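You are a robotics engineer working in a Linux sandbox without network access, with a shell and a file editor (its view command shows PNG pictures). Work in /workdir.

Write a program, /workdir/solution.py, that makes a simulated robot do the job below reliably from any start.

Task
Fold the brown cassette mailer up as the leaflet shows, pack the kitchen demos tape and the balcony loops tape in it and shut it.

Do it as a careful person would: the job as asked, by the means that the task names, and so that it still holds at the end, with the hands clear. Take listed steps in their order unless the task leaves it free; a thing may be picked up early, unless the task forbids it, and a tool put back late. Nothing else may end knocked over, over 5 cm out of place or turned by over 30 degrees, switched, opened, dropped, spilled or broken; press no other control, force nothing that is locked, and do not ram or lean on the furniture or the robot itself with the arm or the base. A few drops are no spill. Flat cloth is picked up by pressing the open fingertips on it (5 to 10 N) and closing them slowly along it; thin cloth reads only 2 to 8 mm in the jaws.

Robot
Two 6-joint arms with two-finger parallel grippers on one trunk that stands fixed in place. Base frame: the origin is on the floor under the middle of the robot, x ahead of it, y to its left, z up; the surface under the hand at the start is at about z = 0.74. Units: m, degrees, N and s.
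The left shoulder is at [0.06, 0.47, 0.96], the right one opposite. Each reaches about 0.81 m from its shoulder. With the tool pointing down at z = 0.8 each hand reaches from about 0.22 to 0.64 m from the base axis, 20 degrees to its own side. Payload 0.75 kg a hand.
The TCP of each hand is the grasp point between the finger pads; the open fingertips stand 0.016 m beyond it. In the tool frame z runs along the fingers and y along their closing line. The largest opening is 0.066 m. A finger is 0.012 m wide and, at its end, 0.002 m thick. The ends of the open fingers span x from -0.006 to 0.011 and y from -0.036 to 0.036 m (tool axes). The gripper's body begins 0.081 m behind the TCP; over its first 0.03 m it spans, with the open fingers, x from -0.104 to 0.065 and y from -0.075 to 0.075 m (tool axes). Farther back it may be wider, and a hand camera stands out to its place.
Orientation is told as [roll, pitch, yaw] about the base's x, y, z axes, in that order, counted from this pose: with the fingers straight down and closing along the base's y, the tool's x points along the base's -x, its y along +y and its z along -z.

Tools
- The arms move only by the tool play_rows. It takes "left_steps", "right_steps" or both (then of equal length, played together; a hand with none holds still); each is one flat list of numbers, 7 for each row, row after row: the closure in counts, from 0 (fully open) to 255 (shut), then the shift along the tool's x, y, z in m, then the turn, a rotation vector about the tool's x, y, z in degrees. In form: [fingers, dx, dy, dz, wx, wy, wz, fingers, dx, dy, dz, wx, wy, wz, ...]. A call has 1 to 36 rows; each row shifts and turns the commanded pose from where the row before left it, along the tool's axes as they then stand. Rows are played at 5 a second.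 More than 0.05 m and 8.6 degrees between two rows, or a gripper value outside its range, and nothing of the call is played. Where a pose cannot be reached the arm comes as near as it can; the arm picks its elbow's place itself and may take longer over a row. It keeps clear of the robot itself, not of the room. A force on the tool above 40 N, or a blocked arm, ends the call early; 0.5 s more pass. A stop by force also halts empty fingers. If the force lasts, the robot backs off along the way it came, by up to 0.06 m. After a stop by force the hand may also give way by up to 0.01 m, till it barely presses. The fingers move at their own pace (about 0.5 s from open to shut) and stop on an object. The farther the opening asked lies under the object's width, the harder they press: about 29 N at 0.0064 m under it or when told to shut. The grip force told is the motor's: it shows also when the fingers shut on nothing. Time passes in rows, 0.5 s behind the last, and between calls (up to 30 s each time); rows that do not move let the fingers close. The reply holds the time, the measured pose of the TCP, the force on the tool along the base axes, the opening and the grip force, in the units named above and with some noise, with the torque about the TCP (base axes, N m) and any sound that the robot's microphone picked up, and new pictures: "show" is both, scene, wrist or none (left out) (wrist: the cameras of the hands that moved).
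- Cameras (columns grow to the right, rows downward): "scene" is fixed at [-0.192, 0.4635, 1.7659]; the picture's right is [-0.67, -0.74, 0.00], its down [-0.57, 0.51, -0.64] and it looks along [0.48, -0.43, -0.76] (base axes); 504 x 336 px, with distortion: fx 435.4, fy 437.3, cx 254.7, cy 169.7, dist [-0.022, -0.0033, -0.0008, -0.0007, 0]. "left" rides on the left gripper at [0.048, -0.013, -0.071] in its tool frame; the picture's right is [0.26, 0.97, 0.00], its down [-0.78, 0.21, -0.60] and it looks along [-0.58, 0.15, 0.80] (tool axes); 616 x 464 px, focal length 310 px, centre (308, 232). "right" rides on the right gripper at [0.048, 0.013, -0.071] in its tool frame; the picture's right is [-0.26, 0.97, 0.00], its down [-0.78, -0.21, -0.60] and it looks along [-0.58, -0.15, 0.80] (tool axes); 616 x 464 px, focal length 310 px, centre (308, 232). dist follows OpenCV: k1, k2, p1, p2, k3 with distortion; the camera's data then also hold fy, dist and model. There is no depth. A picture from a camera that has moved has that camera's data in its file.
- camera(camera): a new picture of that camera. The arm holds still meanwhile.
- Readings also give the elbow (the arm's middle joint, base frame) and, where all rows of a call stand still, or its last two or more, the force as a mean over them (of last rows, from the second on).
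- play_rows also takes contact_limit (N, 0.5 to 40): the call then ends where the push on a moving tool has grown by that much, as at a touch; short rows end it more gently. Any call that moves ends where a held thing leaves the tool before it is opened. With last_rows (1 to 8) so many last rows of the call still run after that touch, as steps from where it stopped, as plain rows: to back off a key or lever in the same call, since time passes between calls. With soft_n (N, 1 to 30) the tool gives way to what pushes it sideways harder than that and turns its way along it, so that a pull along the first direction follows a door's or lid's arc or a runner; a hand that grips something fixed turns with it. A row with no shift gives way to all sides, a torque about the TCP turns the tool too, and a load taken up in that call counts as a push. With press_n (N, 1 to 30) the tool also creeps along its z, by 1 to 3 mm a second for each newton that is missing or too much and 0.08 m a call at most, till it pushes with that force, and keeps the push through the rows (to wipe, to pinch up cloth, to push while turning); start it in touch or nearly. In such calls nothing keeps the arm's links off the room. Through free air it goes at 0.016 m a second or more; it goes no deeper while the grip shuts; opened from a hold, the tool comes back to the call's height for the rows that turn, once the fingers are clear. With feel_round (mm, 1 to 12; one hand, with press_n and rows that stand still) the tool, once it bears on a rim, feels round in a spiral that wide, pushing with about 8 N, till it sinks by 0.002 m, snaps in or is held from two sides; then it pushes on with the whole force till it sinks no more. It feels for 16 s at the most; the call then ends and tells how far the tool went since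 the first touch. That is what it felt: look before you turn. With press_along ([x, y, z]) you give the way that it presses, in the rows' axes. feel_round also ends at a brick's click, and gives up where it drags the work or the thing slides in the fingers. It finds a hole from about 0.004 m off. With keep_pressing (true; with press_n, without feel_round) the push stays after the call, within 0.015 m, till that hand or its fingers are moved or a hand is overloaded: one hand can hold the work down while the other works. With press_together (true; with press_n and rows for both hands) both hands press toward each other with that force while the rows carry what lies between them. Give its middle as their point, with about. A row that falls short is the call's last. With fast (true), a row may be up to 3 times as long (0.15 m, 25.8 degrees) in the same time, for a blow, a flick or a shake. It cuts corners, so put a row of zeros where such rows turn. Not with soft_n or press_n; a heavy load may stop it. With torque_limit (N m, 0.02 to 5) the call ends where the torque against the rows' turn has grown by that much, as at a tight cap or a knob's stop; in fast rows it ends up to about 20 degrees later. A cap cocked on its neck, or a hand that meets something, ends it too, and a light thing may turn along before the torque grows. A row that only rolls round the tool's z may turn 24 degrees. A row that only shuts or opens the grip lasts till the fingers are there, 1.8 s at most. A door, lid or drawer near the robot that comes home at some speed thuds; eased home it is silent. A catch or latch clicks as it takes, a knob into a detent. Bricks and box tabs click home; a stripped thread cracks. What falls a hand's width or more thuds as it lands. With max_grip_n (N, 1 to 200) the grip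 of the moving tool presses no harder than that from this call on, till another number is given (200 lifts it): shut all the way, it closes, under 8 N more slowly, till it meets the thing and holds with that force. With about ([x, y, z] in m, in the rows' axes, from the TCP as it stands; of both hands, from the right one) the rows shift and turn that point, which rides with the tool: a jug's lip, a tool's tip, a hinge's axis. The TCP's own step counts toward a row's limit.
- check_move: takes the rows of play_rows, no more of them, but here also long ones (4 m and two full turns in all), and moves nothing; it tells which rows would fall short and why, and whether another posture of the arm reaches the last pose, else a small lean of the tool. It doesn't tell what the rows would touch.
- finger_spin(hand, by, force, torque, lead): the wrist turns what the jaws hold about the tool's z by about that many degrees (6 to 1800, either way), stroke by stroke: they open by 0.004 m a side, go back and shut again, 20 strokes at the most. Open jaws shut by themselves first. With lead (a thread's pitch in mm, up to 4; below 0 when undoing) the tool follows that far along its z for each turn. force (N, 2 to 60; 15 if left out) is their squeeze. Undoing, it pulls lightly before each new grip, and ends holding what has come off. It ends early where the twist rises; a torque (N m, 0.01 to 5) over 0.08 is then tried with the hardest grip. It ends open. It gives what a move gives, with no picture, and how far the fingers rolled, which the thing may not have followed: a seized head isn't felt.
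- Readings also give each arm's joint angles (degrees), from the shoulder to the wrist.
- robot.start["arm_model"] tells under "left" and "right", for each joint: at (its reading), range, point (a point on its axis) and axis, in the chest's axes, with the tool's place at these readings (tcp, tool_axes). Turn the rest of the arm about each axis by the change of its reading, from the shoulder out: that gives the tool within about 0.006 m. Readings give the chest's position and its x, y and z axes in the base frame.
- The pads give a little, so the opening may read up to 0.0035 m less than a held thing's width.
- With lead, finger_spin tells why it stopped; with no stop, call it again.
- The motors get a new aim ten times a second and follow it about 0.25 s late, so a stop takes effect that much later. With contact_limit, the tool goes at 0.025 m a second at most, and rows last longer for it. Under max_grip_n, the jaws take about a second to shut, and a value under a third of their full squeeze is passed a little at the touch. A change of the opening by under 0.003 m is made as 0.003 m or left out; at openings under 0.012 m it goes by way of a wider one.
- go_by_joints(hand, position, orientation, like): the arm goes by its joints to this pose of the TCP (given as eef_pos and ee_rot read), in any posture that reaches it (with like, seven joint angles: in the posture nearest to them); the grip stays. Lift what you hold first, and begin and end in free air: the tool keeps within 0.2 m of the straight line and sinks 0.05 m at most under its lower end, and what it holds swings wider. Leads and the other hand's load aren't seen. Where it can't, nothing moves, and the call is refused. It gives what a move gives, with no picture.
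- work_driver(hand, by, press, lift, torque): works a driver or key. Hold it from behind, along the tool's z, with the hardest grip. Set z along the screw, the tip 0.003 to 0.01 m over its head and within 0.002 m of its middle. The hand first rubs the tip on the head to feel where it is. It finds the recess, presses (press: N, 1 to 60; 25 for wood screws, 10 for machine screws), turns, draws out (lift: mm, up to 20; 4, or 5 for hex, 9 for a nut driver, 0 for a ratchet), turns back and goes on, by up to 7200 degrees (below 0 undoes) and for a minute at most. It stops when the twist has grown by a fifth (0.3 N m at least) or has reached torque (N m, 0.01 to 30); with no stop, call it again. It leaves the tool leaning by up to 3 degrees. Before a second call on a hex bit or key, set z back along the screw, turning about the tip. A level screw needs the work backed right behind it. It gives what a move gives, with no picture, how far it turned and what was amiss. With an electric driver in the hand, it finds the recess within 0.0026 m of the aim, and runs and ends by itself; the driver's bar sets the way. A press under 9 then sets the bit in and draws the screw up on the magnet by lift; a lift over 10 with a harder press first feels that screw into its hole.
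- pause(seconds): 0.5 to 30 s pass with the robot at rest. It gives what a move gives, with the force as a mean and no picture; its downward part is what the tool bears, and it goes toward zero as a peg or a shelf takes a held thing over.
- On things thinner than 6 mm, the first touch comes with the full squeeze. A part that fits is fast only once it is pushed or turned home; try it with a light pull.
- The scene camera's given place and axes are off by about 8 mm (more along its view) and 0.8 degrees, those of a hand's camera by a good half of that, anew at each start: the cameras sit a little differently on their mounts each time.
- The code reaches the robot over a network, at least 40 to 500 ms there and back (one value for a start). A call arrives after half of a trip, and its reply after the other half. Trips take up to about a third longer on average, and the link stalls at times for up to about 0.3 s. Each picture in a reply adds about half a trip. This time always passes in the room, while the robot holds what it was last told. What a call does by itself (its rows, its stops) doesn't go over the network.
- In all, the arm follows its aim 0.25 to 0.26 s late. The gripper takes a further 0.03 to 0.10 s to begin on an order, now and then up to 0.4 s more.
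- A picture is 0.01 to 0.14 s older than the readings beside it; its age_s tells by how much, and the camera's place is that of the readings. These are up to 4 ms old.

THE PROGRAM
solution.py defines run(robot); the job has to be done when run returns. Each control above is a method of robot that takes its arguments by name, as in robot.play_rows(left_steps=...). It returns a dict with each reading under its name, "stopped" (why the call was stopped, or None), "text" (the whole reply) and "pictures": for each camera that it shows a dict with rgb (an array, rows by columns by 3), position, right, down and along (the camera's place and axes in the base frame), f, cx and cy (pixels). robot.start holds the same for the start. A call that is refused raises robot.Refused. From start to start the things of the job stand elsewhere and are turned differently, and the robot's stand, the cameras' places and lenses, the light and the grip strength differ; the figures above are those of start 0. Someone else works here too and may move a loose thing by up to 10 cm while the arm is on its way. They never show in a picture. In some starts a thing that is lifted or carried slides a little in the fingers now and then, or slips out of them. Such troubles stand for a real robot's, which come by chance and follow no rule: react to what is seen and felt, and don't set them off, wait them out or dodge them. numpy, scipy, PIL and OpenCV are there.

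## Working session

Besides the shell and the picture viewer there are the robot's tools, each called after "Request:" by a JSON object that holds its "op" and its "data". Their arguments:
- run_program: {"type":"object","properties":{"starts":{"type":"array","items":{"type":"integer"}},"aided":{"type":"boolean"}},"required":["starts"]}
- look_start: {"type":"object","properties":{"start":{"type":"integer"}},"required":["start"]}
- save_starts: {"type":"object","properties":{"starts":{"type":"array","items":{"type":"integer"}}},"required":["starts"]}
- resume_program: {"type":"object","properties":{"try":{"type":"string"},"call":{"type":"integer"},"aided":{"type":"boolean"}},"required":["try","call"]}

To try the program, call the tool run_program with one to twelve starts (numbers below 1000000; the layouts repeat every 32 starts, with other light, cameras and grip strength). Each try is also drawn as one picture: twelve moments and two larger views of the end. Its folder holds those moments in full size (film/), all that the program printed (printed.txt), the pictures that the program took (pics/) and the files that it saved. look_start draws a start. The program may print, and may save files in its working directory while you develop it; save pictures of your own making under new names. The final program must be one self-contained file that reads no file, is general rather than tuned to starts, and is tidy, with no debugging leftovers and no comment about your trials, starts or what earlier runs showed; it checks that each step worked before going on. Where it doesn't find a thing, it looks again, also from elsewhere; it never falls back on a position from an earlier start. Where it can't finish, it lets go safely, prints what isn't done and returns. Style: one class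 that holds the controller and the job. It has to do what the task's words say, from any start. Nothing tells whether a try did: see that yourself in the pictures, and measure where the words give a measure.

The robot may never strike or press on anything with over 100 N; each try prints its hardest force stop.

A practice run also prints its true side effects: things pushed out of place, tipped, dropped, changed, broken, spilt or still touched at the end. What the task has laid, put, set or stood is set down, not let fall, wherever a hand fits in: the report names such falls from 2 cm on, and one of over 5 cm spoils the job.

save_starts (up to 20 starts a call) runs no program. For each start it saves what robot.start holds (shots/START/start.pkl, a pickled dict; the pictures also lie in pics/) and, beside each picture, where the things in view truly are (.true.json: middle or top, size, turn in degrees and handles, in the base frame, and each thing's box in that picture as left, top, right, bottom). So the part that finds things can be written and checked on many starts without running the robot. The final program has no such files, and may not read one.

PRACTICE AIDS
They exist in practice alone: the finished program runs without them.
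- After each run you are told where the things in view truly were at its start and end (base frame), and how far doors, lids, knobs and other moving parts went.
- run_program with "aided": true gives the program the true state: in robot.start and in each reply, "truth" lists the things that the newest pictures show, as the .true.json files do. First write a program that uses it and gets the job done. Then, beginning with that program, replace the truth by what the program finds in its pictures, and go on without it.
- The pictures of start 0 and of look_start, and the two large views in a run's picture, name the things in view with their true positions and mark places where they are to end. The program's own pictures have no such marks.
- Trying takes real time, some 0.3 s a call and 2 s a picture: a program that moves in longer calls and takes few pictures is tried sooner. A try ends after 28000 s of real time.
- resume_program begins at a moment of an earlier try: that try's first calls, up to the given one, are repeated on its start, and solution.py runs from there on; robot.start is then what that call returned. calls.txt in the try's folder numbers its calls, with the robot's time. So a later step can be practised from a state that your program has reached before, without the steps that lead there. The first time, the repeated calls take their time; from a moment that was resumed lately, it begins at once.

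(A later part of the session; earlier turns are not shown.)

```bash
cd /workdir && cat src/c_job.py
```

```text
    # ------------------------------------------------------------ the flat blank and the long walls

    def offset_from(self, station):
        """How far the mailer is from a place: the distance, with 2 mm counted for each degree."""
        error = twist(inv(place(*station)) @ self.box)
        return np.hypot(norm(error[:2]), 2 * error[5])

    def drag(self, station):
        """Slide the mailer under the fingertips: away from the tapes with one hand, or into its place with both."""
        start, (x, y, yaw) = self.box, station
        on = {"left": aim("left", (-25, 70, 3.5), -90, 0, 15)}
        if np.hypot(x - start[0, 3], y - start[1, 3]) > 25:
            yaw = yaw_of(start)
        else:
            on["right"] = aim("right", (np.clip(-1.3 * yaw_of(start), -40, 35), -178, 3.5), -90, 0, 15)
        for h, T in on.items():
            self.swing(h, up(T, 90), 0)
            self.approach(h, up(T, 5))
        self.track({h: [(T, 0)] for h, T in on.items()}, step=2)
        for h in on:
            self.press(h, 11)
        self.track({h: [(T, 0)] for h, T in on.items()}, hold=1)
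        course = [place(start[0, 3], (start[1, 3] + y) / 2, yaw)] * (len(on) == 1) + [place(x, y, yaw)]
        self.track({h: [(inv(start) @ box @ T, 0) for box in course] for h, T in on.items()}, step=7, angle=2, hold=1)
        self.box = course[-1]
        for h in on:
            self.press(h, 0)
        self.track({h: [(up(T, 6), 0), (up(T, 90), 0)] for h, T in on.items()})

    def lift_ear(self, wall):
        """Pin the wall under one fingertip and curl its left ear up with the other, so that it can be gripped."""
        h, ear, length = "left", f"left {wall} ear", 46.8
        rest = max(self.angles[ear], 0)
        top, squeeze = (34, 6) if rest < 6 else (60, 7)
        inset = 64 - length * cos(rest)

        def pinned(tilt, z, opening=OPEN):
            return by_finger(shift(76 if wall == "back" else -76, 80 - inset, z) @ turn(x=tilt) @ DOWN, opening, -1)

        rise, run = length * sin(top), inset + length * cos(top)
        span = np.hypot(rise, run)
        tilt = np.degrees(np.arctan2(rise, run) - np.arcsin(.6 * length * sin(rest) / span))
        self.swing(h, pinned(-1.7, 70), OPEN)
        self.approach(h, pinned(-1.7, 6))
        self.move(h, pinned(-1.7, 2.5), step=2)
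        self.press(h, 25, -1)
        self.move(h, hold=1)
        self.move(h, opening=span - 4, hold=2, max_grip_n=squeeze)
        self.move(h, *[pinned(a, 2.5, 64 + (span - 64) * (a / tilt) ** 2)
                       for a in np.linspace(2, tilt, int(tilt / 4) + 1)], hold=1)
        self.press(h, 0)
        self.move(h, pinned(tilt, 5, span))
        self.move(h, pinned(tilt, 5) @ shift(y=2), opening=OPEN, hold=1, max_grip_n=200)
        self.angles[ear] = max(rest, .6 * (top - 14))
        self.move(h, back(self.goal(h), 30), up(back(self.goal(h), 30), 70))

    def carry(self, station, *hands):
        """Carry the mailer to a place, just clear of the table, with the hands that are on it."""
        way = inv(self.box) @ place(*station)
        self.track({h: [(move @ self.goal(h), self.arms[h].opening) for move in (shift(z=4), up(way, 4), way)]
                    for h in hands}, step=12, angle=3, hold=1)
        self.box = place(*station)

    def fold_wall(self, wall, station, next_station):
        """Bend the back or front wall well past upright by its left ear, then carry the mailer on by it."""
        h, ear = "left", f"left {wall} ear"
        if self.offset_from(station) > 22 and self.angles[wall] < 20:
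            return self.drag(station)
        if self.angles[ear] < 20 and self.angles[wall] < 20:
            return self.lift_ear(wall)
        x, heading, ear_angles = (76, 239, (54, 37, -5, -22)) if wall == "back" else (-76, -43, (56, 35, 0, -20))

        def grip(angle, ear_angle=None):
            ear_angle = np.interp(angle, (0, 45, 90, 130), ear_angles) if ear_angle is None else ear_angle
            return clamp(ear, {wall: angle, ear: ear_angle}, x, 106, heading, -1)

        now = self.angles[wall]
        T = pose(spot(ear, self.angles, x, 106, 3.5), grip(now)[:3, :3])
        self.swing(h, up(back(T, 35), 130 if wall == "back" else 80), 28, flipped=wall == "back")
        self.approach(h, back(T, 35))
        self.move(h, T, step=8, hold=1)
        self.move(h, *[between(T, grip(now), t) for t in (.01, .2, .5, 1)], opening=0, hold=1)
        self.check_grip(h, "the ear", 1, 5)
        self.move(h, *[grip(a) for a in (5, 20, 45, 60, 75, 90, 110, 120, 134) if a > now], angle=4)
        self.angles.update({wall: 79, ear: 0})
        self.check_grip(h, "the ear", 1, 5)
        self.call("pause", seconds=30)
        self.move(h, grip(110), grip(90), grip(82, 0), angle=5)
        self.carry(next_station, h)
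        self.move(h, opening=24, hold=2)
        self.move(h, back(self.goal(h), 15), up(back(self.goal(h), 30), 50), up(back(self.goal(h), 30), 170))

    # ------------------------------------------------------------ ears and sides

    def front_grip(self, h, angle=88):
        y, lean, face = (27, 29, -1) if h == "left" else (19, 36, 1)
        return clamp("front", {"front": angle}, -76, SIGN[h] * y, -SIGN[h] * lean, SIGN[h] * face)

    def hold_front(self, h, station):
        """Take the front wall, set it upright and hold the mailer down by it at the given place."""
        T = self.front_grip(h, self.angles["front"])
        self.swing(h, up(back(T, 60), 40), 30)
        self.approach(h, back(T, 45))
        self.move(h, T, step=12, hold=1)
        self.move(h, opening=0, hold=2)
        self.check_grip(h, "the front wall", 1, 5)
        if self.offset_from(station) > 15:
            self.carry(station, h)
        self.move(h, self.front_grip(h), angle=3)
        self.angles["front"] = 88
        self.press(h, 8)
        self.move(h, hold=1)

    def release_front(self, h):
        T = self.front_grip(h, 80)
        self.press(h, 0)
        self.move(h, T, angle=3)
        self.angles["front"] = 80
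        self.move(h, opening=25, hold=2)
        self.move(h, back(T, 50), up(back(T, 70), 80))

    def sweep_ear(self, h, wall):
        """Push an ear round with the closed fingertips, far enough for it to stay square."""
        ear, wall_angle = f"{h} {wall} ear", self.angles[wall]
        first, last = np.array(EAR_POSTURES[ear])

        def behind(angle, gap=5):
            point = spot(ear, {wall: wall_angle, ear: angle}, 84.5 if wall == "back" else -84.5, 117 * SIGN[h], -gap)
            return aim(h, point, *first + (last - first) * np.clip(angle / 146, 0, 1))

        now = min(self.angles[ear], 60)
        self.swing(h, up(back(behind(now, 22), 70), 30), 0)
        self.move(h, back(behind(now, 22), 50), behind(now, 22), step=15, hold=1)
        self.move(h, *[behind(a) for a in (now, 15, 30, 50, 70, 90, 110, 125, 146) if a >= now], step=8, hold=1)
        self.angles[ear] = 82
        self.call("pause", seconds=30)
        self.move(h, *[behind(a) for a in (125, 105, 85, 70)], step=8)
        self.move(h, back(behind(65), 40), up(back(behind(65), 80), 40))

    def ears_in(self, h):
        return min(self.angles[f"{h} {wall} ear"] for wall in ("front", "back")) > 68

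    def fold_ears(self, h):
        self.stand_by(h)
        self.hold_front(OTHER[h], EAR_STATION)
        for wall in ("front", "back"):
            if self.angles[f"{h} {wall} ear"] <= 68:
                self.sweep_ear(h, wall)
        self.stand_by(h)
        self.release_front(OTHER[h])

    def stand_by(self, h):
        self.swing(h, inv(self.box) @ aim(h, (330, self.box[1, 3] + 260 if h == "left" else -250, 1000)))

    def under_side(self, h, total, opening=0, lean=0, gap=0):
        """The pose in which one finger bears on a side's last panel when its creases add up to total."""
        x, outs, fores, yaws = SIDE_POSTURES[h]
        progress = np.interp(total, (0, 75, 138, 207), (0, .3, .7, 1))
        out = np.interp(total, (0, 75, 138, 180, 207, 240, 270), (*outs, outs[-1], 10, 3, 0)) + lean
        slant = np.clip(112 - out - total, 0, 90)
        y = 203 - np.interp(total, (80, 138, 180, 228, 270), (26, 18, 13, 7, 1)) * cos(slant)
        gap += 1 + 26 * sin(slant) + min(3, .3 * slant)
        point = spot(f"{h} inner", side_angles(h, total), x, SIGN[h] * y, -gap)
        T = aim(h, point, 180 + np.interp(progress, (0, 1), yaws), np.interp(progress, (0, 1), fores), out)
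        return by_finger(T, opening, SIGN[h])

    def scoop_side(self, h, grip, tilt):
        """Tip the mailer up by the other hand's grip, get under the side, and set the mailer down again."""
        holder, s = OTHER[h], SIGN[h]
        now = np.clip(self.angles[f"{h} outer"], 0, 60)

        def tipped(k):
            return turn(x=s * tilt * k, about=(0, -83.3 * s, 0))

        self.press(holder, 0)
        self.move(holder, *[tipped(k) @ grip for k in (.25, .5, .75, 1)], step=10, angle=3)
        T = tipped(1) @ self.under_side(h, now, 0, tilt + now, 6)
        self.swing(h, shift(0, 40 * s, 78) @ T, 0)
        self.move(h, shift(0, 40 * s, 18) @ T, T, step=15, hold=1)
        self.press(holder, 9)
        shares = np.linspace(1, 0, 7)
        self.track({holder: [(tipped(k) @ grip, 0) for k in shares],
                    h: [(tipped(k) @ self.under_side(h, 75 + (now - 75) * k, 0, (tilt + now) * k), 0)
                        for k in shares]}, step=8, angle=4)
        self.angles.update(side_angles(h, 75))

    def raise_right_side(self):
        """Lift the right side, bring the mailer within the right hand's reach, and crease the side to stay half up."""
        h = "right"
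        self.stand_by(h)
        if self.angles["right outer"] < 42:
            self.hold_front("left", EAR_STATION)
            self.scoop_side(h, self.front_grip("left"), 25)
            self.press("left", 0)
            self.carry(RIGHT_STATION, "left", h)
            self.press("left", 10)
            self.move("left", hold=1)
            self.move(h, *[self.under_side(h, total) for total in (95, 115, 138, 160)], step=6, angle=4, hold=2)
            self.call("pause", seconds=20)
            self.move(h, *[self.under_side(h, total) for total in (138, 115, 95, 75)],
                      self.under_side(h, 75, gap=8), step=10, angle=4)
            self.angles.update({"right outer": 51, "right top": 30, "right inner": 2})
            self.move(h, up(back(self.goal(h), 40), 40))
            self.stand_by(h)
        else:
            self.hold_front("left", RIGHT_STATION)
        self.release_front("left")

    def square_walls(self):
        """Press the left hand's fingertips on both left ears and draw the front and back wall upright by them."""
        h = "left"

        def on_ears(k):
            angles = {wall: self.angles[wall] + k * (91 - self.angles[wall]) for wall in WALLS_UP}
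            angles.update({"left front ear": 82, "left back ear": 80})
            a, b = spot("left front ear", angles, -97, 119, 1.5), spot("left back ear", angles, 97, 119, 1.5)
            return aim(h, (a + b) / 2, 90, 0, 50) @ shift(8.4, 0, 10), b[0] - a[0] - 12

        T, opening = on_ears(0)
        self.swing(h, up(back(T, 40), 50), opening)
        self.approach(h, up(T, 10))
        self.move(h, T, step=4)
        self.press(h, 8)
        self.move(h, hold=1, max_grip_n=10)
        self.track({h: [on_ears(k / 6) for k in range(1, 7)]}, step=8, angle=4, hold=3)
        self.angles.update(WALLS_UP)

    def roll_over(self, h, *totals):
        openings = np.interp(totals, (95, 115, 138, 160, 180, 195, 207, 218, 228), (0, 20, 50, 60, 63, 63, 60, 52, 44))
        self.track({h: [(self.under_side(h, total, w), w) for total, w in zip(totals, openings)]},
                   step=5, angle=4, hold=1)

    def close_side(self, h):
        """Roll the inner wall down, squeeze it to the outer one and push its tabs into their slots."""
        s = SIGN[h]

        def astride(opening, z):
            T = self.under_side(h, 270, 10)
            T[1:3, 3] = s * (84.8 - opening / 2), z
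            return T

        self.roll_over(h, 195, 207, 218, 228)
        self.press(h, 10, s)
        self.track({h: [(astride(42, 12), 42), (astride(40, 3.5), 40)]}, step=3, angle=4, hold=2)
        self.press(h, 0)
        self.track({h: [(astride(w, 4), w) for w in (39, 34, 29, 24, 20, 16, 12, 8, 4)] + [(astride(6, 4), 0)]},
                   step=8, angle=4, hold=3)
        self.check_grip(h, "the side wall", 7, 12)
        self.angles.update({**side_angles(h, 270), f"{h} front ear": 90, f"{h} back ear": 90})
        self.move(h, astride(10, 4), opening=16, hold=2)
        self.move(h, astride(10, 18))
        self.move(h, opening=0, hold=6, max_grip_n=11)
        self.press(h, 26)
        self.move(h, astride(10, 4), step=3, hold=3)
        self.press(h, 0)
        self.move(h, opening=22, hold=3, max_grip_n=200)
        self.move(h, astride(10, 90))

    def seat_side(self, h):
        """Press on the top of a side wall, so that its tabs are fully home."""
        T, aside = aim(h, (-15, 77.5 * SIGN[h], 62), 90, 10), shift(-40, 50 * SIGN[h], 40)
        self.move(h, aside @ self.goal(h), opening=0)
        self.swing(h, aside @ T)
        self.approach(h, up(T, 8))
        self.move(h, T, step=3)
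        self.press(h, 24)
        self.move(h, hold=3)
        self.press(h, 0)
        self.move(h, up(T, 15), aside @ T)

    def side_done(self, h):
        return self.angles[f"{h} outer"] > 82 and self.angles[f"{h} top"] > 70

    def fold_right_side(self):
        h = "right"
        if self.angles["right outer"] < 42 or self.offset_from(RIGHT_STATION) > 20:
            return self.raise_right_side()
        self.stand_by(h)
        self.square_walls()
        T = self.under_side(h, 75, gap=12)
        self.swing(h, up(back(T, 40), 40), 0)
        self.move(h, back(T, 40), T, step=15)
        self.roll_over(h, 75, 95, 115, 138, 160, 180)
        self.close_side(h)
        self.press("left", 0)
        self.move("left", up(self.goal("left"), 15), up(back(self.goal("left"), 50), 50), max_grip_n=200)
        self.seat_side(h)

    def hold_side(self, station):
        """Take the finished right wall in the right hand, and the mailer by it to the given place."""
        h = "right"
        T = aim(h, (-5, -80, 38), 0, 35)
        self.swing(h, shift(-20, -100, 80) @ T, 35)
        self.approach(h, up(T, 35))
        self.move(h, T, step=12)
        self.move(h, opening=0, hold=2)
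        self.check_grip(h, "the side wall", 7, 12)
        if self.offset_from(station) > 10:
            self.carry(station, h)
        return T

    def release_side(self):
        T = back(self.goal("right"), 45)
        self.press("right", 0)
        self.move("right", opening=30, hold=1)
        self.move("right", T, shift(0, -70, 20) @ T)

    def fold_left_side(self):
        h = "left"
        self.stand_by(h)
        grip = self.hold_side(BOX_STATION)
        self.press("right", 8)
        self.move("right", hold=1)
        for wall in ("front", "back"):
            self.sweep_ear(h, wall)
        self.scoop_side(h, grip, 15)
        self.roll_over(h, 75, 95, 115, 138, 160, 180)
        self.release_side()
        self.close_side(h)
        self.seat_side(h)

    def bring_back(self):
        """Put the standing box back to where both hands reach it."""
        self.stand_by("left")
        self.hold_side(BOX_STATION)
        self.release_side()

    # ------------------------------------------------------------ tapes

    def find_tape(self, name):
        """Find a tape from high up, then measure its spine from straight above."""
        h, plane = "right", place(400, -220, 0) @ shift(z=79)

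        def spine(T):
            self.swing(h, inv(self.box) @ T, OPEN)
            patch, error = colour_patch([self.view(h)], TAPES[name], plane, (220, 260), TAPE[:2])
            return plane @ patch, error

        for point in ((280, -200, 1020), (280, -330, 1020), (260, -90, 1020)):
            top, error = spine(aim(h, point))
            for _ in range(3):
                if error[0] < -70:
                    break
                was, (top, error) = top, spine(top @ aim(h, (-35, -13, 85)))
                if abs(error).max() < 9 and norm((top - was)[:3, 3]) < 12:
                    return top
        raise Setback(f"the {name} is not to be seen")

    def lay_tape(self, name, floor):
        """Stand a tape on its edge in the box, leaning forward, and let it down flat on the lower finger."""
        h, grip = "right", aim("right", (0, 0, -13), 0, 18)
        T = inv(self.box) @ self.find_tape(name) @ grip
        self.swing(h, up(T, 60), 40)
        self.approach(h, up(T, 25))
        self.move(h, T, step=10)
        self.move(h, opening=0, hold=2)
        self.check_grip(h, f"the {name}", 13, 20)

        def leaning(angle, height=0):
            return shift(36, 0, floor + height) @ turn(y=angle - 90) @ turn(z=90) @ shift(0, -8.5, 70) @ grip

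        def under_rim(angle, pitch, depth, opening):
            point = (36 - 70 * cos(angle) + depth * cos(pitch) + opening / 2 * sin(pitch), 0,
                     floor + 70 * sin(angle) - depth * sin(pitch) + opening / 2 * cos(pitch))
            return pose(point, leaning(pitch)[:3, :3]), opening

        self.move(h, up(T, 85), step=15)
        self.check_grip(h, f"the {name}", 13, 20)
        self.swing(h, shift(-50, -240, 110) @ leaning(58), angle=5)
        self.approach(h, shift(-40, -100, 90) @ leaning(55), shift(-20, 0, 75) @ leaning(53), leaning(52, 45),
                      leaning(50, 8), step=15)
        self.check_grip(h, f"the {name}", 13, 20)
        self.move(h, leaning(49, -1), step=3, hold=1)
        self.track({h: [under_rim(49, 49, 13, 17), under_rim(49, 50, 13, 26)]}, step=8, angle=4, hold=1)
        self.track({h: [under_rim(42, 59, 11, 30), under_rim(35, 68, 9, 35), under_rim(30, 76, 7, 40)]},
                   step=4, angle=4, hold=1)
        self.track({h: [under_rim(27, 77, 1, 40), under_rim(25, 77, -8, 40)]}, step=3, angle=4, hold=1)
        T = back(self.goal(h), 60)
        self.move(h, T, shift(-50, -20, 45) @ T, shift(-50, -120, 60) @ T)

    def centre_tape(self, name, offset, top):
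        """Feel that a tape lies flat, and draw it to the middle of the back wall, clear of flap and wings."""
        h = "right"
        T = shift(-12, offset[1], top + 1) @ turn(y=-20) @ turn(z=90) @ aim(h, (0, 0, 0), 0, 20)
        self.swing(h, shift(-80, -130, 130) @ T, 0)
        self.approach(h, back(T, 80), back(T, 20))
        self.move(h, T, step=4)
        self.press(h, 5)
        self.move(h, hold=2)
        flat = abs(self.tip(h, self.joints(h))[2, 3] - top) < 6
        self.move(h, shift(np.clip(16 - offset[0], 0, 20), -offset[1]) @ T, step=2, hold=2)
        self.press(h, 0)
        T = back(self.goal(h), 85)
        self.move(h, up(self.goal(h), 5), T, shift(-40, -120, 45) @ T)
        if flat:
            self.packed.append(name)

    def pack_tape(self, name):
        floor = CARD + TAPE[1] * len(self.packed)
        if self.offset_from(BOX_STATION) > 25:
            return self.bring_back()
        self.stand_by("left")
        patch, error = colour_patch(self.views, TAPES[name], self.box @ shift(z=floor + TAPE[1]), (52, 76), TAPE[::2])
        if error[0] < -60:
            return self.lay_tape(name, floor)
        self.centre_tape(name, np.clip(patch[:2, 3], -20, 20) * (abs(error).max() < 14), floor + TAPE[1])

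    # ------------------------------------------------------------ the lid

    def crease_flap(self):
        h = "left"
        if self.offset_from(BOX_STATION) > 25:
            return self.bring_back()

        def grip(angle):
            return clamp("flap", {**WALLS_UP, "lid": self.angles["lid"], "flap": angle}, 240, 36, -118, 1)

        now = self.angles["flap"]
        self.stand_by("right")
        self.swing(h, up(back(grip(now), 70), 20), 30)
        self.approach(h, back(grip(now), 45))
        self.move(h, grip(now), step=12, hold=1)
        self.move(h, opening=0, hold=2)
        self.check_grip(h, "the tuck flap", 1, 5)
        self.press(h, 10)
        self.move(h, hold=1)
        self.move(h, *[grip(a) for a in (15, 30, 45, 60, 75, 90, 110, 132) if a > now], angle=4, hold=1)
        self.angles["flap"] = 76
        self.call("pause", seconds=30)
        self.move(h, grip(110), grip(90), grip(76), angle=4)
        self.press(h, 0)
        self.move(h, opening=20, hold=2)
        self.move(h, back(grip(76), 50), up(back(grip(76), 80), 40))

    def crease_wing(self, h):
        """Hold the front wall in the other hand and push a wing round until it stays square to the lid."""
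        holder, wing, s = OTHER[h], f"{h} wing", SIGN[h]
        y, lean, face, duck = (-22, 8, -1, 22) if holder == "left" else (27, 38, 1, 0)
        T = clamp("front", WALLS_UP, -91, -s * y, s * lean, -s * face)
        way_in = [back(pose(T[:3, 3], (turn(y=-k * duck) @ T)[:3, :3]), distance)
                  for distance, k in ((60, 1), (32, 1), (10, 1), (0, .6), (0, 0))]
        way_in[0] = shift(-20, -40 * s, 20) @ way_in[0]
        first, last = np.array(WING_POSTURES[h])

        def behind(angle, gap=4):
            lid = self.angles["lid"] + np.interp(angle, (0, 20, 60, 140), (0, 6, 6, -3))
            point = spot(wing, {**WALLS_UP, "lid": lid, wing: angle}, 155.5, 110 * s, -gap)
            return aim(h, point, *first + (last - first) * min(angle / 140, 1) + [0, max(angle - 135, 0) / 2, 0])

        self.stand_by(h)
        self.swing(holder, way_in[0], 30)
        self.approach(holder, way_in[1])
        self.move(holder, *way_in[2:], step=10, hold=1)
        self.move(holder, opening=0, hold=2)
        self.check_grip(holder, "the front wall", 1, 5)
        self.press(holder, 10)
        self.move(holder, hold=1)
        now = np.clip(self.angles[wing], 0, 70)
        self.swing(h, up(back(behind(now, 20), 60), 20), 0)
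        self.move(h, back(behind(now, 20), 40), behind(now, 20), step=15, hold=1)
        self.move(h, *[behind(a) for a in (now, 15, 30, 50, 70, 90, 110, 125, 140, 155, 166) if a >= now],
                  step=8, hold=1)
        self.angles[wing] = 94
        self.call("pause", seconds=30)
        self.move(h, *[behind(a) for a in (140, 120, 100, 80, 62)], step=8)
        self.move(h, back(behind(60), 40), up(back(behind(60), 80), 40))
        self.press(holder, 0)
        self.move(holder, opening=26, hold=2)
        self.move(holder, *way_in[-2::-1], step=15)

    def shut_lid(self):
        """Straddle the corner of lid and flap, bring it down with the flap squeezed in, and press the lid home."""
        h, now = "left", self.angles["lid"]

        def leaning(point, fore):
            return pose(point) @ turn(y=-fore) @ turn(x=-15) @ turn(z=-90) @ DOWN

        def astride(lid):
            flap = np.interp(lid - now, (0, 15), (self.angles["flap"], np.interp(lid, (15, 35, 54, 66, 70),
                                                                                 (86, 92, 116, 116, 110))))
            angles = {**WALLS_UP, "lid": lid, "flap": flap}
            a, b = spot("flap", angles, 244, 0), spot("lid", angles, 212 - np.interp(lid, (0, 8, 50), (8, 12, 28)), 0)
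            return leaning((a + b) / 2, np.degrees(np.arctan2(b[2] - a[2], b[0] - a[0]))), norm(b - a)

        def on_lid(lid, opening, fore):
            return by_finger(leaning(spot("lid", {**WALLS_UP, "lid": lid}, 184, 0), fore), opening, 1), opening

        T, opening = astride(now)
        self.stand_by("right")
        self.swing(h, shift(0, 10, 40) @ T, opening + 8)
        self.approach(h, up(T, 10))
        self.move(h, T, step=3)
        self.press(h, 4, fore=1)
        self.track({h: [astride(a) for a in (now + 4, 15, 22, 28, 35, 42, 48, 54, 58, 62, 66, 70) if a >= now + 4]},
                   step=4, angle=4, hold=1)
        self.track({h: [on_lid(71, 44, 28), on_lid(76, 56, 22)]}, step=4, angle=4, hold=1)
        self.press(h, 10, 1)
        self.track({h: [on_lid(a, 62, 15) for a in (80, 84, 87, 90)]}, step=4, angle=4, hold=2)
        self.press(h, 16, 1)
        self.move(h, hold=4)
        self.angles.update(lid=90, flap=90)
        self.call("pause", seconds=10)
        self.press(h, 0)
        self.move(h, up(self.goal(h), 100))

    # ------------------------------------------------------------ the job

    def stages(self):
        """The job in order: what is to be done, its test, the step toward it, and the creases that this changes."""
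        def at_least(panel, angle):
            return lambda: self.angles[panel] > angle

        for wall, stations in (("back", (BACK_STATION, FRONT_STATION)), ("front", (FRONT_STATION, EAR_STATION))):
            yield (f"{wall} wall up", at_least(wall, 66), partial(self.fold_wall, wall, *stations),
                   (wall, f"left {wall} ear"))
        for h in SIGN:
            yield (f"{h} ears in", partial(self.ears_in, h), partial(self.fold_ears, h),
                   ("back", "front", f"{h} back ear", f"{h} front ear"))
        for h, step in (("right", self.fold_right_side), ("left", self.fold_left_side)):
            yield f"{h} side wall rolled", partial(self.side_done, h), step, [f"{h} {part}" for part in SIDE_PARTS]
        for name in TAPES:
            yield f"{name} packed", lambda name=name: name in self.packed, partial(self.pack_tape, name), ()
        yield "tuck flap bent", at_least("flap", 65), self.crease_flap, ("flap",)
        for h in SIGN:
            yield f"{h} wing bent", at_least(f"{h} wing", 86), partial(self.crease_wing, h), ("lid", f"{h} wing")
        yield "lid shut", at_least("lid", 86), self.shut_lid, ("lid", "flap")

    def attain(self, done, step, changed):
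        """Repeat a step, and look after each, until its test holds."""
        for _ in range(TRIES):
            if done():
                return
            try:
                step()
            except Setback as setback:
                print(f"Setback: {setback}")
                self.let_go()
            self.look(changed)
        if not done():
            raise Setback("it did not work in several tries")

    def run(self):
        stages = list(self.stages())
        try:
            self.calibrate()
            self.look()
            while stages:
                self.attain(*stages[0][1:])
                stages.pop(0)
            print("Done: both tapes are packed and the mailer is shut.")
        except Setback as setback:
            print(f"Stopped: {setback}. Not done: {', '.join(stage[0] for stage in stages)}.")
            self.let_go()


def run(robot):
    MailerPacker(robot).run()
```

```bash
cd /workdir && cat src/a_geo.py
```

```text
"""Fold the cassette mailer, pack both tapes in it and shut it.

Lengths are in mm and angles in degrees; joint vectors are in radians. Unless it says otherwise, a hand's
pose is that of the point between its fingertips, in the mailer's frame: origin under the middle of the base,
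x toward the lid, y to the left, z up.
"""
import re
from functools import partial
from types import SimpleNamespace

import cv2
import numpy as np
from numpy.linalg import inv, norm
from scipy.ndimage import gaussian_filter, map_coordinates
from scipy.optimize import least_squares
from scipy.spatial.transform import Rotation

SIGN = {"left": 1, "right": -1}
OTHER = {"left": "right", "right": "left"}
TABLE = 740
OPEN = 66


# ---------------------------------------------------------------- poses

def sin(angle):
    return np.sin(np.radians(angle))


def cos(angle):
    return np.cos(np.radians(angle))


def pose(point, axes=np.eye(3)):
    T = np.eye(4)
    T[:3, :3], T[:3, 3] = axes, point[:3]
    return T


def shift(x=0, y=0, z=0):
    return pose((x, y, z))


def turn(x=0, y=0, z=0, about=(0, 0, 0)):
    """Rotation by a rotation vector about a point."""
    R = cv2.Rodrigues(np.radians([x, y, z], dtype=float))[0]
    return pose(about - R @ about, R)


def from_twist(v):
    return shift(*v[:3]) @ turn(*v[3:])


def twist(T):
    return np.r_[T[:3, 3], Rotation.from_matrix(T[:3, :3]).as_rotvec(degrees=True)]


def between(A, B, t):
    return A @ from_twist(t * twist(inv(A) @ B))


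def steps_between(A, B, length, angle):
    """How many steps of at most this length and angle lead from A to B."""
    v = twist(inv(A) @ B)
    return int(max(norm(v[:3]) / length, norm(v[3:]) / angle)) + 1


def up(T, distance):
    return shift(z=distance) @ T


def back(T, distance):
    return T @ shift(z=-distance)


def place(x, y, yaw):
    """A pose on the table, in the robot's frame."""
    return shift(x, y, TABLE) @ turn(z=yaw)


def yaw_of(T):
    return np.degrees(np.arctan2(T[1, 0], T[0, 0]))


DOWN = np.diag([-1., 1, -1, 1])


def aim(h, point, yaw=0, fore=0, out=0):
    """Hand h at a point, leaning toward the robot by fore and to its own side by out; yaw is mirrored too."""
    s = SIGN[h]
    return pose(point) @ turn(-s * out, -fore) @ turn(z=s * yaw) @ DOWN


def by_finger(T, opening, finger):
    """The hand's pose when the tip of one finger (+1 or -1 along the tool's y) is at T."""
    return T @ shift(y=-finger * (opening / 2 + 1))


# ---------------------------------------------------------------- arms

TIP = shift(3.6, 0, 16)
JOINT_POINTS = np.array([[60, 470, 912], [60, 470, 960], [119.6, 470, 1260], [119.6, 470, 1460],
                         [119.6, 470, 1560], [119.6, 470, 1664.7], [119.6, 470, 1759.8]])
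JOINT_RANGE = np.radians([[-175, 175], [-104, 70], [2, 178], [-175, 175], [-105, 126], [-175, 175]])
LINK_MASSES = (.7, .7, .9)
# How far each joint trails its command, in degrees: for each N m of the arm's weight, through friction, and
# for each N m of an outer load.
SAG = np.array([0, .16, .07, .5, .1, 0])
FRICTION = np.array([.14, .6, .4, .08, .22, .2])
FRICTION_PER_WEIGHT = np.array([0, .04, 0, 0, 0, 0])
GIVE = np.array([.43, .2, .2, .6, .3, 1])


def linkage(h, q):
    """Points and axes of the joints, and the TCP's pose, in the robot's frame."""
    s = SIGN[h]
    T, points, axes = np.eye(4), [], []
    for point, axis, angle in zip(JOINT_POINTS * [1, s, 1], [(0, 0, -s), (0, 1, 0), (0, 1, 0), (0, 0, -s),
                                                             (0, 1, 0), (0, 0, -s)], np.degrees(q)):
        T = T @ turn(*np.multiply(axis, angle), about=point)
        points.append(T[:3, :3] @ point + T[:3, 3])
        axes.append(T[:3, :3] @ axis)
    return np.array(points), np.array(axes), T @ pose(JOINT_POINTS[6] * [1, s, 1])


def forward(h, q):
    return linkage(h, q)[2]


def wrap(angle):
    return (angle + np.pi) % (2 * np.pi) - np.pi


def inverse(h, T, near=None, flipped=False):
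    """Joints for a TCP pose: those nearest to near, else those with the wrist bent the given way."""
    s = SIGN[h]
    wrist = T[:3, 3] - 199.8 * T[:3, 2] - JOINT_POINTS[1] * [1, s, 1]
    upper, fore, crank = np.hypot(59.6, 300), 300, np.arctan2(59.6, 300)
    c = (wrist @ wrist - upper ** 2 - fore ** 2) / (2 * upper * fore)
    if abs(c) > 1:
        raise Setback(f"the {h} hand does not reach")
    azimuth, elbow = np.arctan2(wrist[1], wrist[0]), np.arccos(c)
    pitch = np.arctan2(norm(wrist[:2]), wrist[2]) - np.arctan2(fore * np.sin(elbow), upper + fore * c)
    M = (turn(z=np.degrees(azimuth)) @ turn(y=np.degrees(pitch + elbow)))[:3, :3].T @ T[:3, :3]
    both = [np.array([-s * azimuth, pitch - crank, elbow + crank, -s * np.arctan2(k * M[1, 2], k * M[0, 2]),
                      k * np.arctan2(norm(M[:2, 2]), M[2, 2]), -s * np.arctan2(k * M[2, 1], -k * M[2, 0])])
            for k in (1, -1)]
    if near is None:
        return both[flipped]
    return min((near + wrap(q - near) for q in both), key=lambda q: abs(q - near).sum())


def in_range(q, margin=0):
    return (abs(q - JOINT_RANGE.mean(1)) <= np.ptp(JOINT_RANGE, axis=1) / 2 - np.radians(margin)).all()


def lead(h, q, way, wrench):
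    """What to add to the joints so that they get to q, moving this way and exerting this wrench."""
    points, axes, T = linkage(h, q)
    centres = (points[2], points[4], back(T, 100)[:3, 3])
    weight = sum(mass * (np.cross(centre - points, [0, 0, -9.8]) * axes).sum(1) * (np.arange(6) <= joint)
                 for mass, centre, joint in zip(LINK_MASSES, centres, (1, 2, 5))) / 1000
    load = (np.cross(axes, T[:3, 3] - points) @ wrench[:3] + axes @ wrench[3:]) / 1000
    loaded = np.ones(6)
    loaded[1:3] = .3 + .7 * np.clip(abs(1 - load[1:3] / weight[1:3]), 0, 1)
    return np.radians(-SAG * weight + loaded * way * (FRICTION + FRICTION_PER_WEIGHT * abs(weight)) + GIVE * load)


# ---------------------------------------------------------------- the mailer

CARD = 3


def blank():
    """Each panel of the flat blank: its parent, a point on its crease, the crease's axis and its outline."""
    round_end = [(212, 67.5), (244, 67), (254, 64), (260.5, 56.7), (263.3, 47)]
    panels = {
        "base": (None, (0, 0), (0, 0), [(-52.5, -83.3), (52.5, -83.3), (52.5, 83.3), (-52.5, 83.3)]),
        "front": ("base", (-52.5, 0), (0, 1), [(-52.5, 80), (-110, 80), (-110, -80), (-52.5, -80)]),
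        "back": ("base", (52.5, 0), (0, -1), [(52.5, -80), (110.5, -80), (110.5, 80), (52.5, 80)]),
        "lid": ("back", (110.5, 0), (0, -1), [(110.5, -72), (212, -72), (212, 72), (110.5, 72)]),
        "flap": ("lid", (212, 0), (0, -1), [(x, -y) for x, y in round_end] + round_end[::-1])}
    ear = [(55.5, 80), (108.5, 80), (106.5, 103), (92.5, 126.8), (58.5, 126.8), (55.5, 122)]
    wing = [(112.5, 72), (204, 72), (188.3, 120), (157, 120), (139.3, 109.8), (125.3, 97.5), (115.5, 84)]
    for h, s in SIGN.items():
        for name, parent, crease, outline in (
                ("front ear", "front", 80, [(-x, y) for x, y in ear]),
                ("back ear", "back", 80, ear),
                ("outer", "base", 83.3, [(-54, 83.3), (54, 83.3), (54, 141.2), (-54, 141.2)]),
                ("top", f"{h} outer", 141.2, [(-49.5, 141.2), (49.5, 141.2), (49.5, 148.1), (-49.5, 148.1)]),
                ("inner", f"{h} top", 148.1, [(-49.5, 148.1), (49.5, 148.1), (47, 203), (-47, 203)]),
                ("wing", "lid", 72, wing)):
            panels[f"{h} {name}"] = (parent, (0, s * crease), (s, 0), [(x, s * y) for x, y in outline])
    return panels


PANELS = blank()
SIDE_PARTS = ("outer", "top", "inner")
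# The angles that a side's three creases take on as it is pushed up and rolled over.
ROLLING = np.array([[0, 0, 0], [30, 7, 6], [55, 11, 9], [78, 18, 13], [90, 32, 16], [90, 68, 22], [90, 85, 32],
                    [90, 90, 48], [90, 90, 70], [90, 90, 90]])
WALLS_UP = {"front": 90, "back": 90}


def folded(angles):
    """Where each panel lies at these crease angles, as a move from its place in the flat blank."""
    frames = {"base": np.eye(4)}
    for name, (parent, point, axis, _) in PANELS.items():
        if parent:
            angle = angles.get(name, 0)
            frames[name] = frames[parent]
            if angle:
                frames[name] = frames[name] @ turn(axis[0] * angle, axis[1] * angle, about=(*point, CARD / 2))
    return frames


def spot(panel, angles, x, y, z=0):
    """Where a point of the flat blank lies at these angles; z = 0 is the panel's outer face."""
    return (folded(angles)[panel] @ [x, y, z, 1])[:3]


def clamp(panel, angles, x, y, heading, face):
    """A grip on both faces of a panel, the fingers pointing along heading in the flat blank."""
    along, closing = np.array([cos(heading), sin(heading), 0]), np.array([0, 0, face])
    return folded(angles)[panel] @ pose((x, y, CARD / 2), np.c_[np.cross(closing, along), closing, along])


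def side_angles(h, total):
    return {f"{h} {part}": np.interp(total, ROLLING.sum(1), ROLLING[:, i]) for i, part in enumerate(SIDE_PARTS)}


def rim_samples(spacing=4):
    """Points all round each panel: the panel's number, the point on both faces, and the rim's direction."""
    owner, points, directions = [], [], []
    for number, (*_, outline) in enumerate(PANELS.values()):
        for a, b in zip(np.array(outline), np.roll(outline, 1, 0)):
            count = max(1, int(norm(b - a) / spacing))
            for t in (np.arange(count) + .5) / count:
                owner.append(number)
                points.append([[*(a + t * (b - a)), z, 1] for z in (0, CARD)])
                directions.append([*(b - a) / norm(b - a), 0, 0])
    return np.array(owner), np.array(points), np.array(directions)


RIM_OWNER, RIM_POINTS, RIM_DIRECTIONS = rim_samples()
PRISMS = [np.array([(x, y, z, 1) for x, y in outline for z in (0, CARD)]) for *_, outline in PANELS.values()]


def solids(box, angles):
    return [prism @ (box @ frame).T for prism, frame in zip(PRISMS, folded(angles).values())]


TAPE = np.array([109, 17, 70])
TAPES = {"kitchen demos tape": "orange", "balcony loops tape": "blue"}


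# ---------------------------------------------------------------- pictures

def project(view, points):
    """Pixels of points given in the camera's frame."""
    return view.focal * points[..., :2] / np.maximum(points[..., 2:3], 1) + view.centre


def read_colours(view, rgb):
    """Take the light's cast from the grey table, and mark card, tapes and the dark robot in the picture."""
    rgb = gaussian_filter(rgb.astype(np.float32), (.8, .8, 0)) + 1
    red, yellow = np.log(rgb[..., 0] / rgb[..., 1]), np.log(rgb[..., 1] / rgb[..., 2])
    bright = rgb.max(-1)
    grey = (bright > 60) & (abs(red) < .12) & (abs(yellow) < .22)
    cast = np.median(red[grey]), np.median(yellow[grey])
    red, yellow = red - cast[0], yellow - cast[1]
    view.light = np.median(bright[grey])
    view.grey = rgb.mean(-1)
    view.warmth = (rgb[..., 0] - np.exp(sum(cast)) * rgb[..., 2]) / view.light
    dark = (bright < .36 * view.light) & (abs(red + yellow) < .35) | (bright < .15 * view.light)
    view.dark = cv2.dilate(dark.astype(np.uint8), np.ones((5, 5)))
    marks = {"card": (red > .1) & (yellow > .17), "blue": (red < -.25) & (yellow < -.35),
             "orange": (red > .5) & (yellow > .4) & (bright * (1 - np.exp(-red)) > .22 * view.light)}
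    view.marks = {name: cv2.resize(np.where(dark, 0, 2. * mark - 1).astype(np.float32), None, fx=.5, fy=.5,
                                   interpolation=cv2.INTER_AREA) for name, mark in marks.items()}


def silhouette(view, camera, bodies, shape, scale=1):
    """The mask of convex bodies as a camera at this pose sees them."""
    mask, T = np.zeros(shape, np.uint8), inv(camera).T
    for body in bodies:
        corners = np.clip(project(view, body @ T) * scale - .5, -2000, 2000)
        cv2.fillConvexPoly(mask, cv2.convexHull(np.round(16 * corners).astype(np.int32)), 1, shift=4)
    return mask


def overlap(views, colour, bodies):
    """Pixels of this colour less pixels of other colours under the bodies' silhouette."""
    return sum(cv2.sumElems(view.marks[colour] * silhouette(view, view.camera, bodies, view.marks[colour].shape, .5))[0]
               for view in views)


def climb(score, x, steps, rounds=4):
    """Pattern search for the highest score, halving the steps in each round."""
    x, steps = np.array(x, float), np.diag(steps).astype(float)
    best = score(x)
    for _ in range(rounds):
        improved = True
        while improved:
            improved = False
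            for step in (*steps, *-steps):
                value = score(x + step)
                if value > best:
                    x, best, improved = x + step, value, True
        steps /= 2
    return x, best


def sample(image, pixels):
    return map_coordinates(image, [pixels[..., 1] - .5, pixels[..., 0] - .5], order=1, mode="nearest")


def inside(image, pixels, margin):
    return ((pixels > margin) & (pixels < np.array(image.shape[::-1]) - margin)).all(-1)


def colour_patch(views, colour, plane, half, size):
    """The patch of a colour that is most nearly of this size, if it lies in a plane, up to half from its origin.

    Returns its pose in the plane, with x along it, and how far its length and width are off.
    """
    x, y = np.meshgrid(np.arange(-half[0], half[0] + 1), np.arange(-half[1], half[1] + 1))
    points, mask = np.stack([x, y, 0 * x, 1 + 0 * x], -1) @ plane.T, np.zeros(x.shape, np.uint8)
    for view in views:
        pixels = project(view, points @ inv(view.camera).T) / 2
        mask |= inside(view.marks[colour], pixels, 0) & (sample(view.marks[colour], pixels) > 0)
    mask = cv2.morphologyEx(np.pad(mask, 9), cv2.MORPH_CLOSE, np.ones((9, 9)))
    patches = [(np.eye(4), -np.array(size))]
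    for contour in cv2.findContours(mask, cv2.RETR_EXTERNAL, cv2.CHAIN_APPROX_NONE)[0]:
        centre, (a, b), angle = cv2.minAreaRect(contour)
        if cv2.contourArea(contour) > .5 * a * b:
            yaw = (angle + 90 * (b > a) + 90) % 180 - 90
            patches.append((shift(*np.array(centre) - half - 9) @ turn(z=yaw), np.array([max(a, b), min(a, b)]) - size))
    return min(patches, key=lambda patch: abs(patch[1]) @ [1, .3])


def image_normals(view, points, directions):
    along = project(view, points + .1 * directions) - project(view, points)
    return along[:, ::-1] * [-1, 1] / (norm(along, axis=1)[:, None] + 1e-9)


def steepest_fall(image, pixels, normals, reach):
    """Where the image falls most along each normal, and by how much."""
    offsets = np.arange(-reach - 2.5, reach + 2.6, .5)
    profile = sample(image, pixels[:, None] + offsets[:, None] * normals[:, None])
    fall = profile[:, :-4] - profile[:, 4:]
    rows, peak = np.arange(len(fall))[:, None], fall[:, 3:-3].argmax(1)[:, None] + 3 + np.arange(-3, 4)
    weights = np.maximum(fall[rows, peak], 0) ** 2 + 1e-12
    offset = (offsets[2:-2][peak] * weights).sum(1) / weights.sum(1)
    return pixels + offset[:, None] * normals, fall[rows, peak][:, 3]


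def card_edges(view, camera, box, angles, reach):
    """Pair the points of the mailer's silhouette with the card's edges near them in the picture."""
    mask = silhouette(view, camera, solids(box, angles), view.warmth.shape)
    frames = (inv(camera) @ box @ np.array(list(folded(angles).values())))[RIM_OWNER]
    points = np.einsum("nij,nfj->nfi", frames, RIM_POINTS)
    normals = image_normals(view, points[:, 0], np.einsum("nij,nj->ni", frames, RIM_DIRECTIONS))
    index, normals = np.tile(np.arange(len(points)), 2), np.r_[normals, -normals]
    both = project(view, points)[index]
    face = np.einsum("nfi,ni->nf", both, normals).argmax(1)
    pixels = both[np.arange(len(face)), face]
    keep = inside(mask, pixels, reach + 3) & (points[index, 0, 2] > 30)
    for distance in (2.5, 6):
        keep &= sample(mask, pixels + distance * normals) == 0
    keep &= sample(view.dark, pixels + 2 * normals) == 0
    index, face, pixels, normals = index[keep], face[keep], pixels[keep], normals[keep]
    targets, fall = steepest_fall(view.warmth, pixels, normals, reach)
    found = (fall > .05) & (sample(view.dark, targets + 2 * normals) == 0)
    return SimpleNamespace(owner=RIM_OWNER[index[found]], points=RIM_POINTS[index, face][found],
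                           targets=targets[found], normals=normals[found], sought=len(index))


def fit_outline(views, box, angles, box_slack, camera_slack, angle_slack, reaches):
    """Adjust the box's place, the cameras and the named angles until the silhouettes lie on the card's edges."""
    slack = np.r_[box_slack, np.tile(camera_slack, len(views)), list(angle_slack.values())]

    def state(x):
        x = x * slack
        cameras = [view.camera @ from_twist(x[3 + 6 * i:9 + 6 * i]) for i, view in enumerate(views)]
        bent = {name: angles[name] + d for name, d in zip(angle_slack, x[3 + 6 * len(views):])}
        return cameras, box @ shift(x[0], x[1]) @ turn(z=x[2]), {**angles, **bent}

    def misses(x):
        cameras, placed, bent = state(x)
        frames = placed @ np.array(list(folded(bent).values()))
        return np.concatenate([
            ((project(view, np.einsum("nij,nj->ni", (inv(camera) @ frames)[e.owner], e.points)) - e.targets)
             * e.normals).sum(1) for view, camera, e in zip(views, cameras, edges)])

    def residuals(x):
        d = misses(x) / scale
        return np.r_[np.sign(d) * np.sqrt(np.log1p(d ** 2)), 2 * x]

    x = np.zeros(len(slack))
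    for reach in reaches:
        cameras, placed, bent = state(x)
        edges, scale = [card_edges(*pair, placed, bent, reach) for pair in zip(views, cameras)], max(.8, reach / 4)
        result = least_squares(residuals, x, max_nfev=12, xtol=1e-3, ftol=1e-4)
        x = result.x
    hits = (abs(misses(x)) < 1.5).sum()
    cameras, placed, bent = state(x)
    return SimpleNamespace(cameras=cameras, box=placed, angles=bent, hits=hits,
                           quality=hits / max(sum(e.sought for e in edges), 60),
                           information=result.jac.T @ result.jac / np.outer(slack, slack))


def finger_rims(opening):
    """Points, directions and outward directions of the fingers' edges that a hand's camera sees (TCP frame)."""
    rims = []
    for k in (1, -1):
        for s in range(3, 44, 3):
            rims.append([(-1.21 - .364 * s, k * (opening / 2 - .06 + .101 * s), 16 - s), (-.364, .101 * k, -1),
                         (-1, -k, 0)])
            if s < 32:
                rims.append([(8.48 + .203 * s, k * (opening / 2 + 2.11 + .43 * s), 16 - s), (.203, .43 * k, -1),
                             (1, k, 0)])
        rims += [[(x, k * opening / 2, 16), (1, 0, 0), (0, -k, 1)] for x in (0, 2, 4, 6)]
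    return np.array(rims, float).transpose(1, 0, 2)


def fit_mount(views, mount):
    """Where a hand's camera sits on the hand, from the fingers' edges in its pictures."""
    slack = np.r_[[6] * 3, [.9] * 3]

    def seen(x, points):
        T = inv(mount) @ from_twist(x * slack)
        return points @ T[:3, :3].T + T[:3, 3]

    def residuals(x):
        return np.concatenate([((project(view, seen(x, points)) - targets) * normals).sum(1)
                               for view, points, targets, normals in edges] + [x])

    x = np.zeros(6)
    for reach in (22, 10, 4, 3):
        edges = []
        for view in views:
            points, directions, outward = finger_rims(view.opening)
            near = seen(x, points)
            pixels, normals = project(view, near), image_normals(view, near, seen(x, points + directions) - near)
            normals *= np.sign(((project(view, seen(x, points + .1 * outward)) - pixels) * normals).sum(1))[:, None]
            rough, _ = steepest_fall(-np.minimum(view.grey, .65 * view.light), pixels, normals, reach)
            targets, rise = steepest_fall(-view.grey, rough, normals, 1)
            keep = (inside(view.grey, pixels, 5) & (rise > .1 * view.light)
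                    & (sample(view.grey, targets - 3 * normals) < .45 * view.light))
            edges.append((view, points[keep], targets[keep], normals[keep]))
        x = least_squares(residuals, x, loss="cauchy", f_scale=max(.7, reach / 5)).x
    return inv(from_twist(x * slack)) @ mount


class Setback(Exception):
    """A step did not go as planned."""
```

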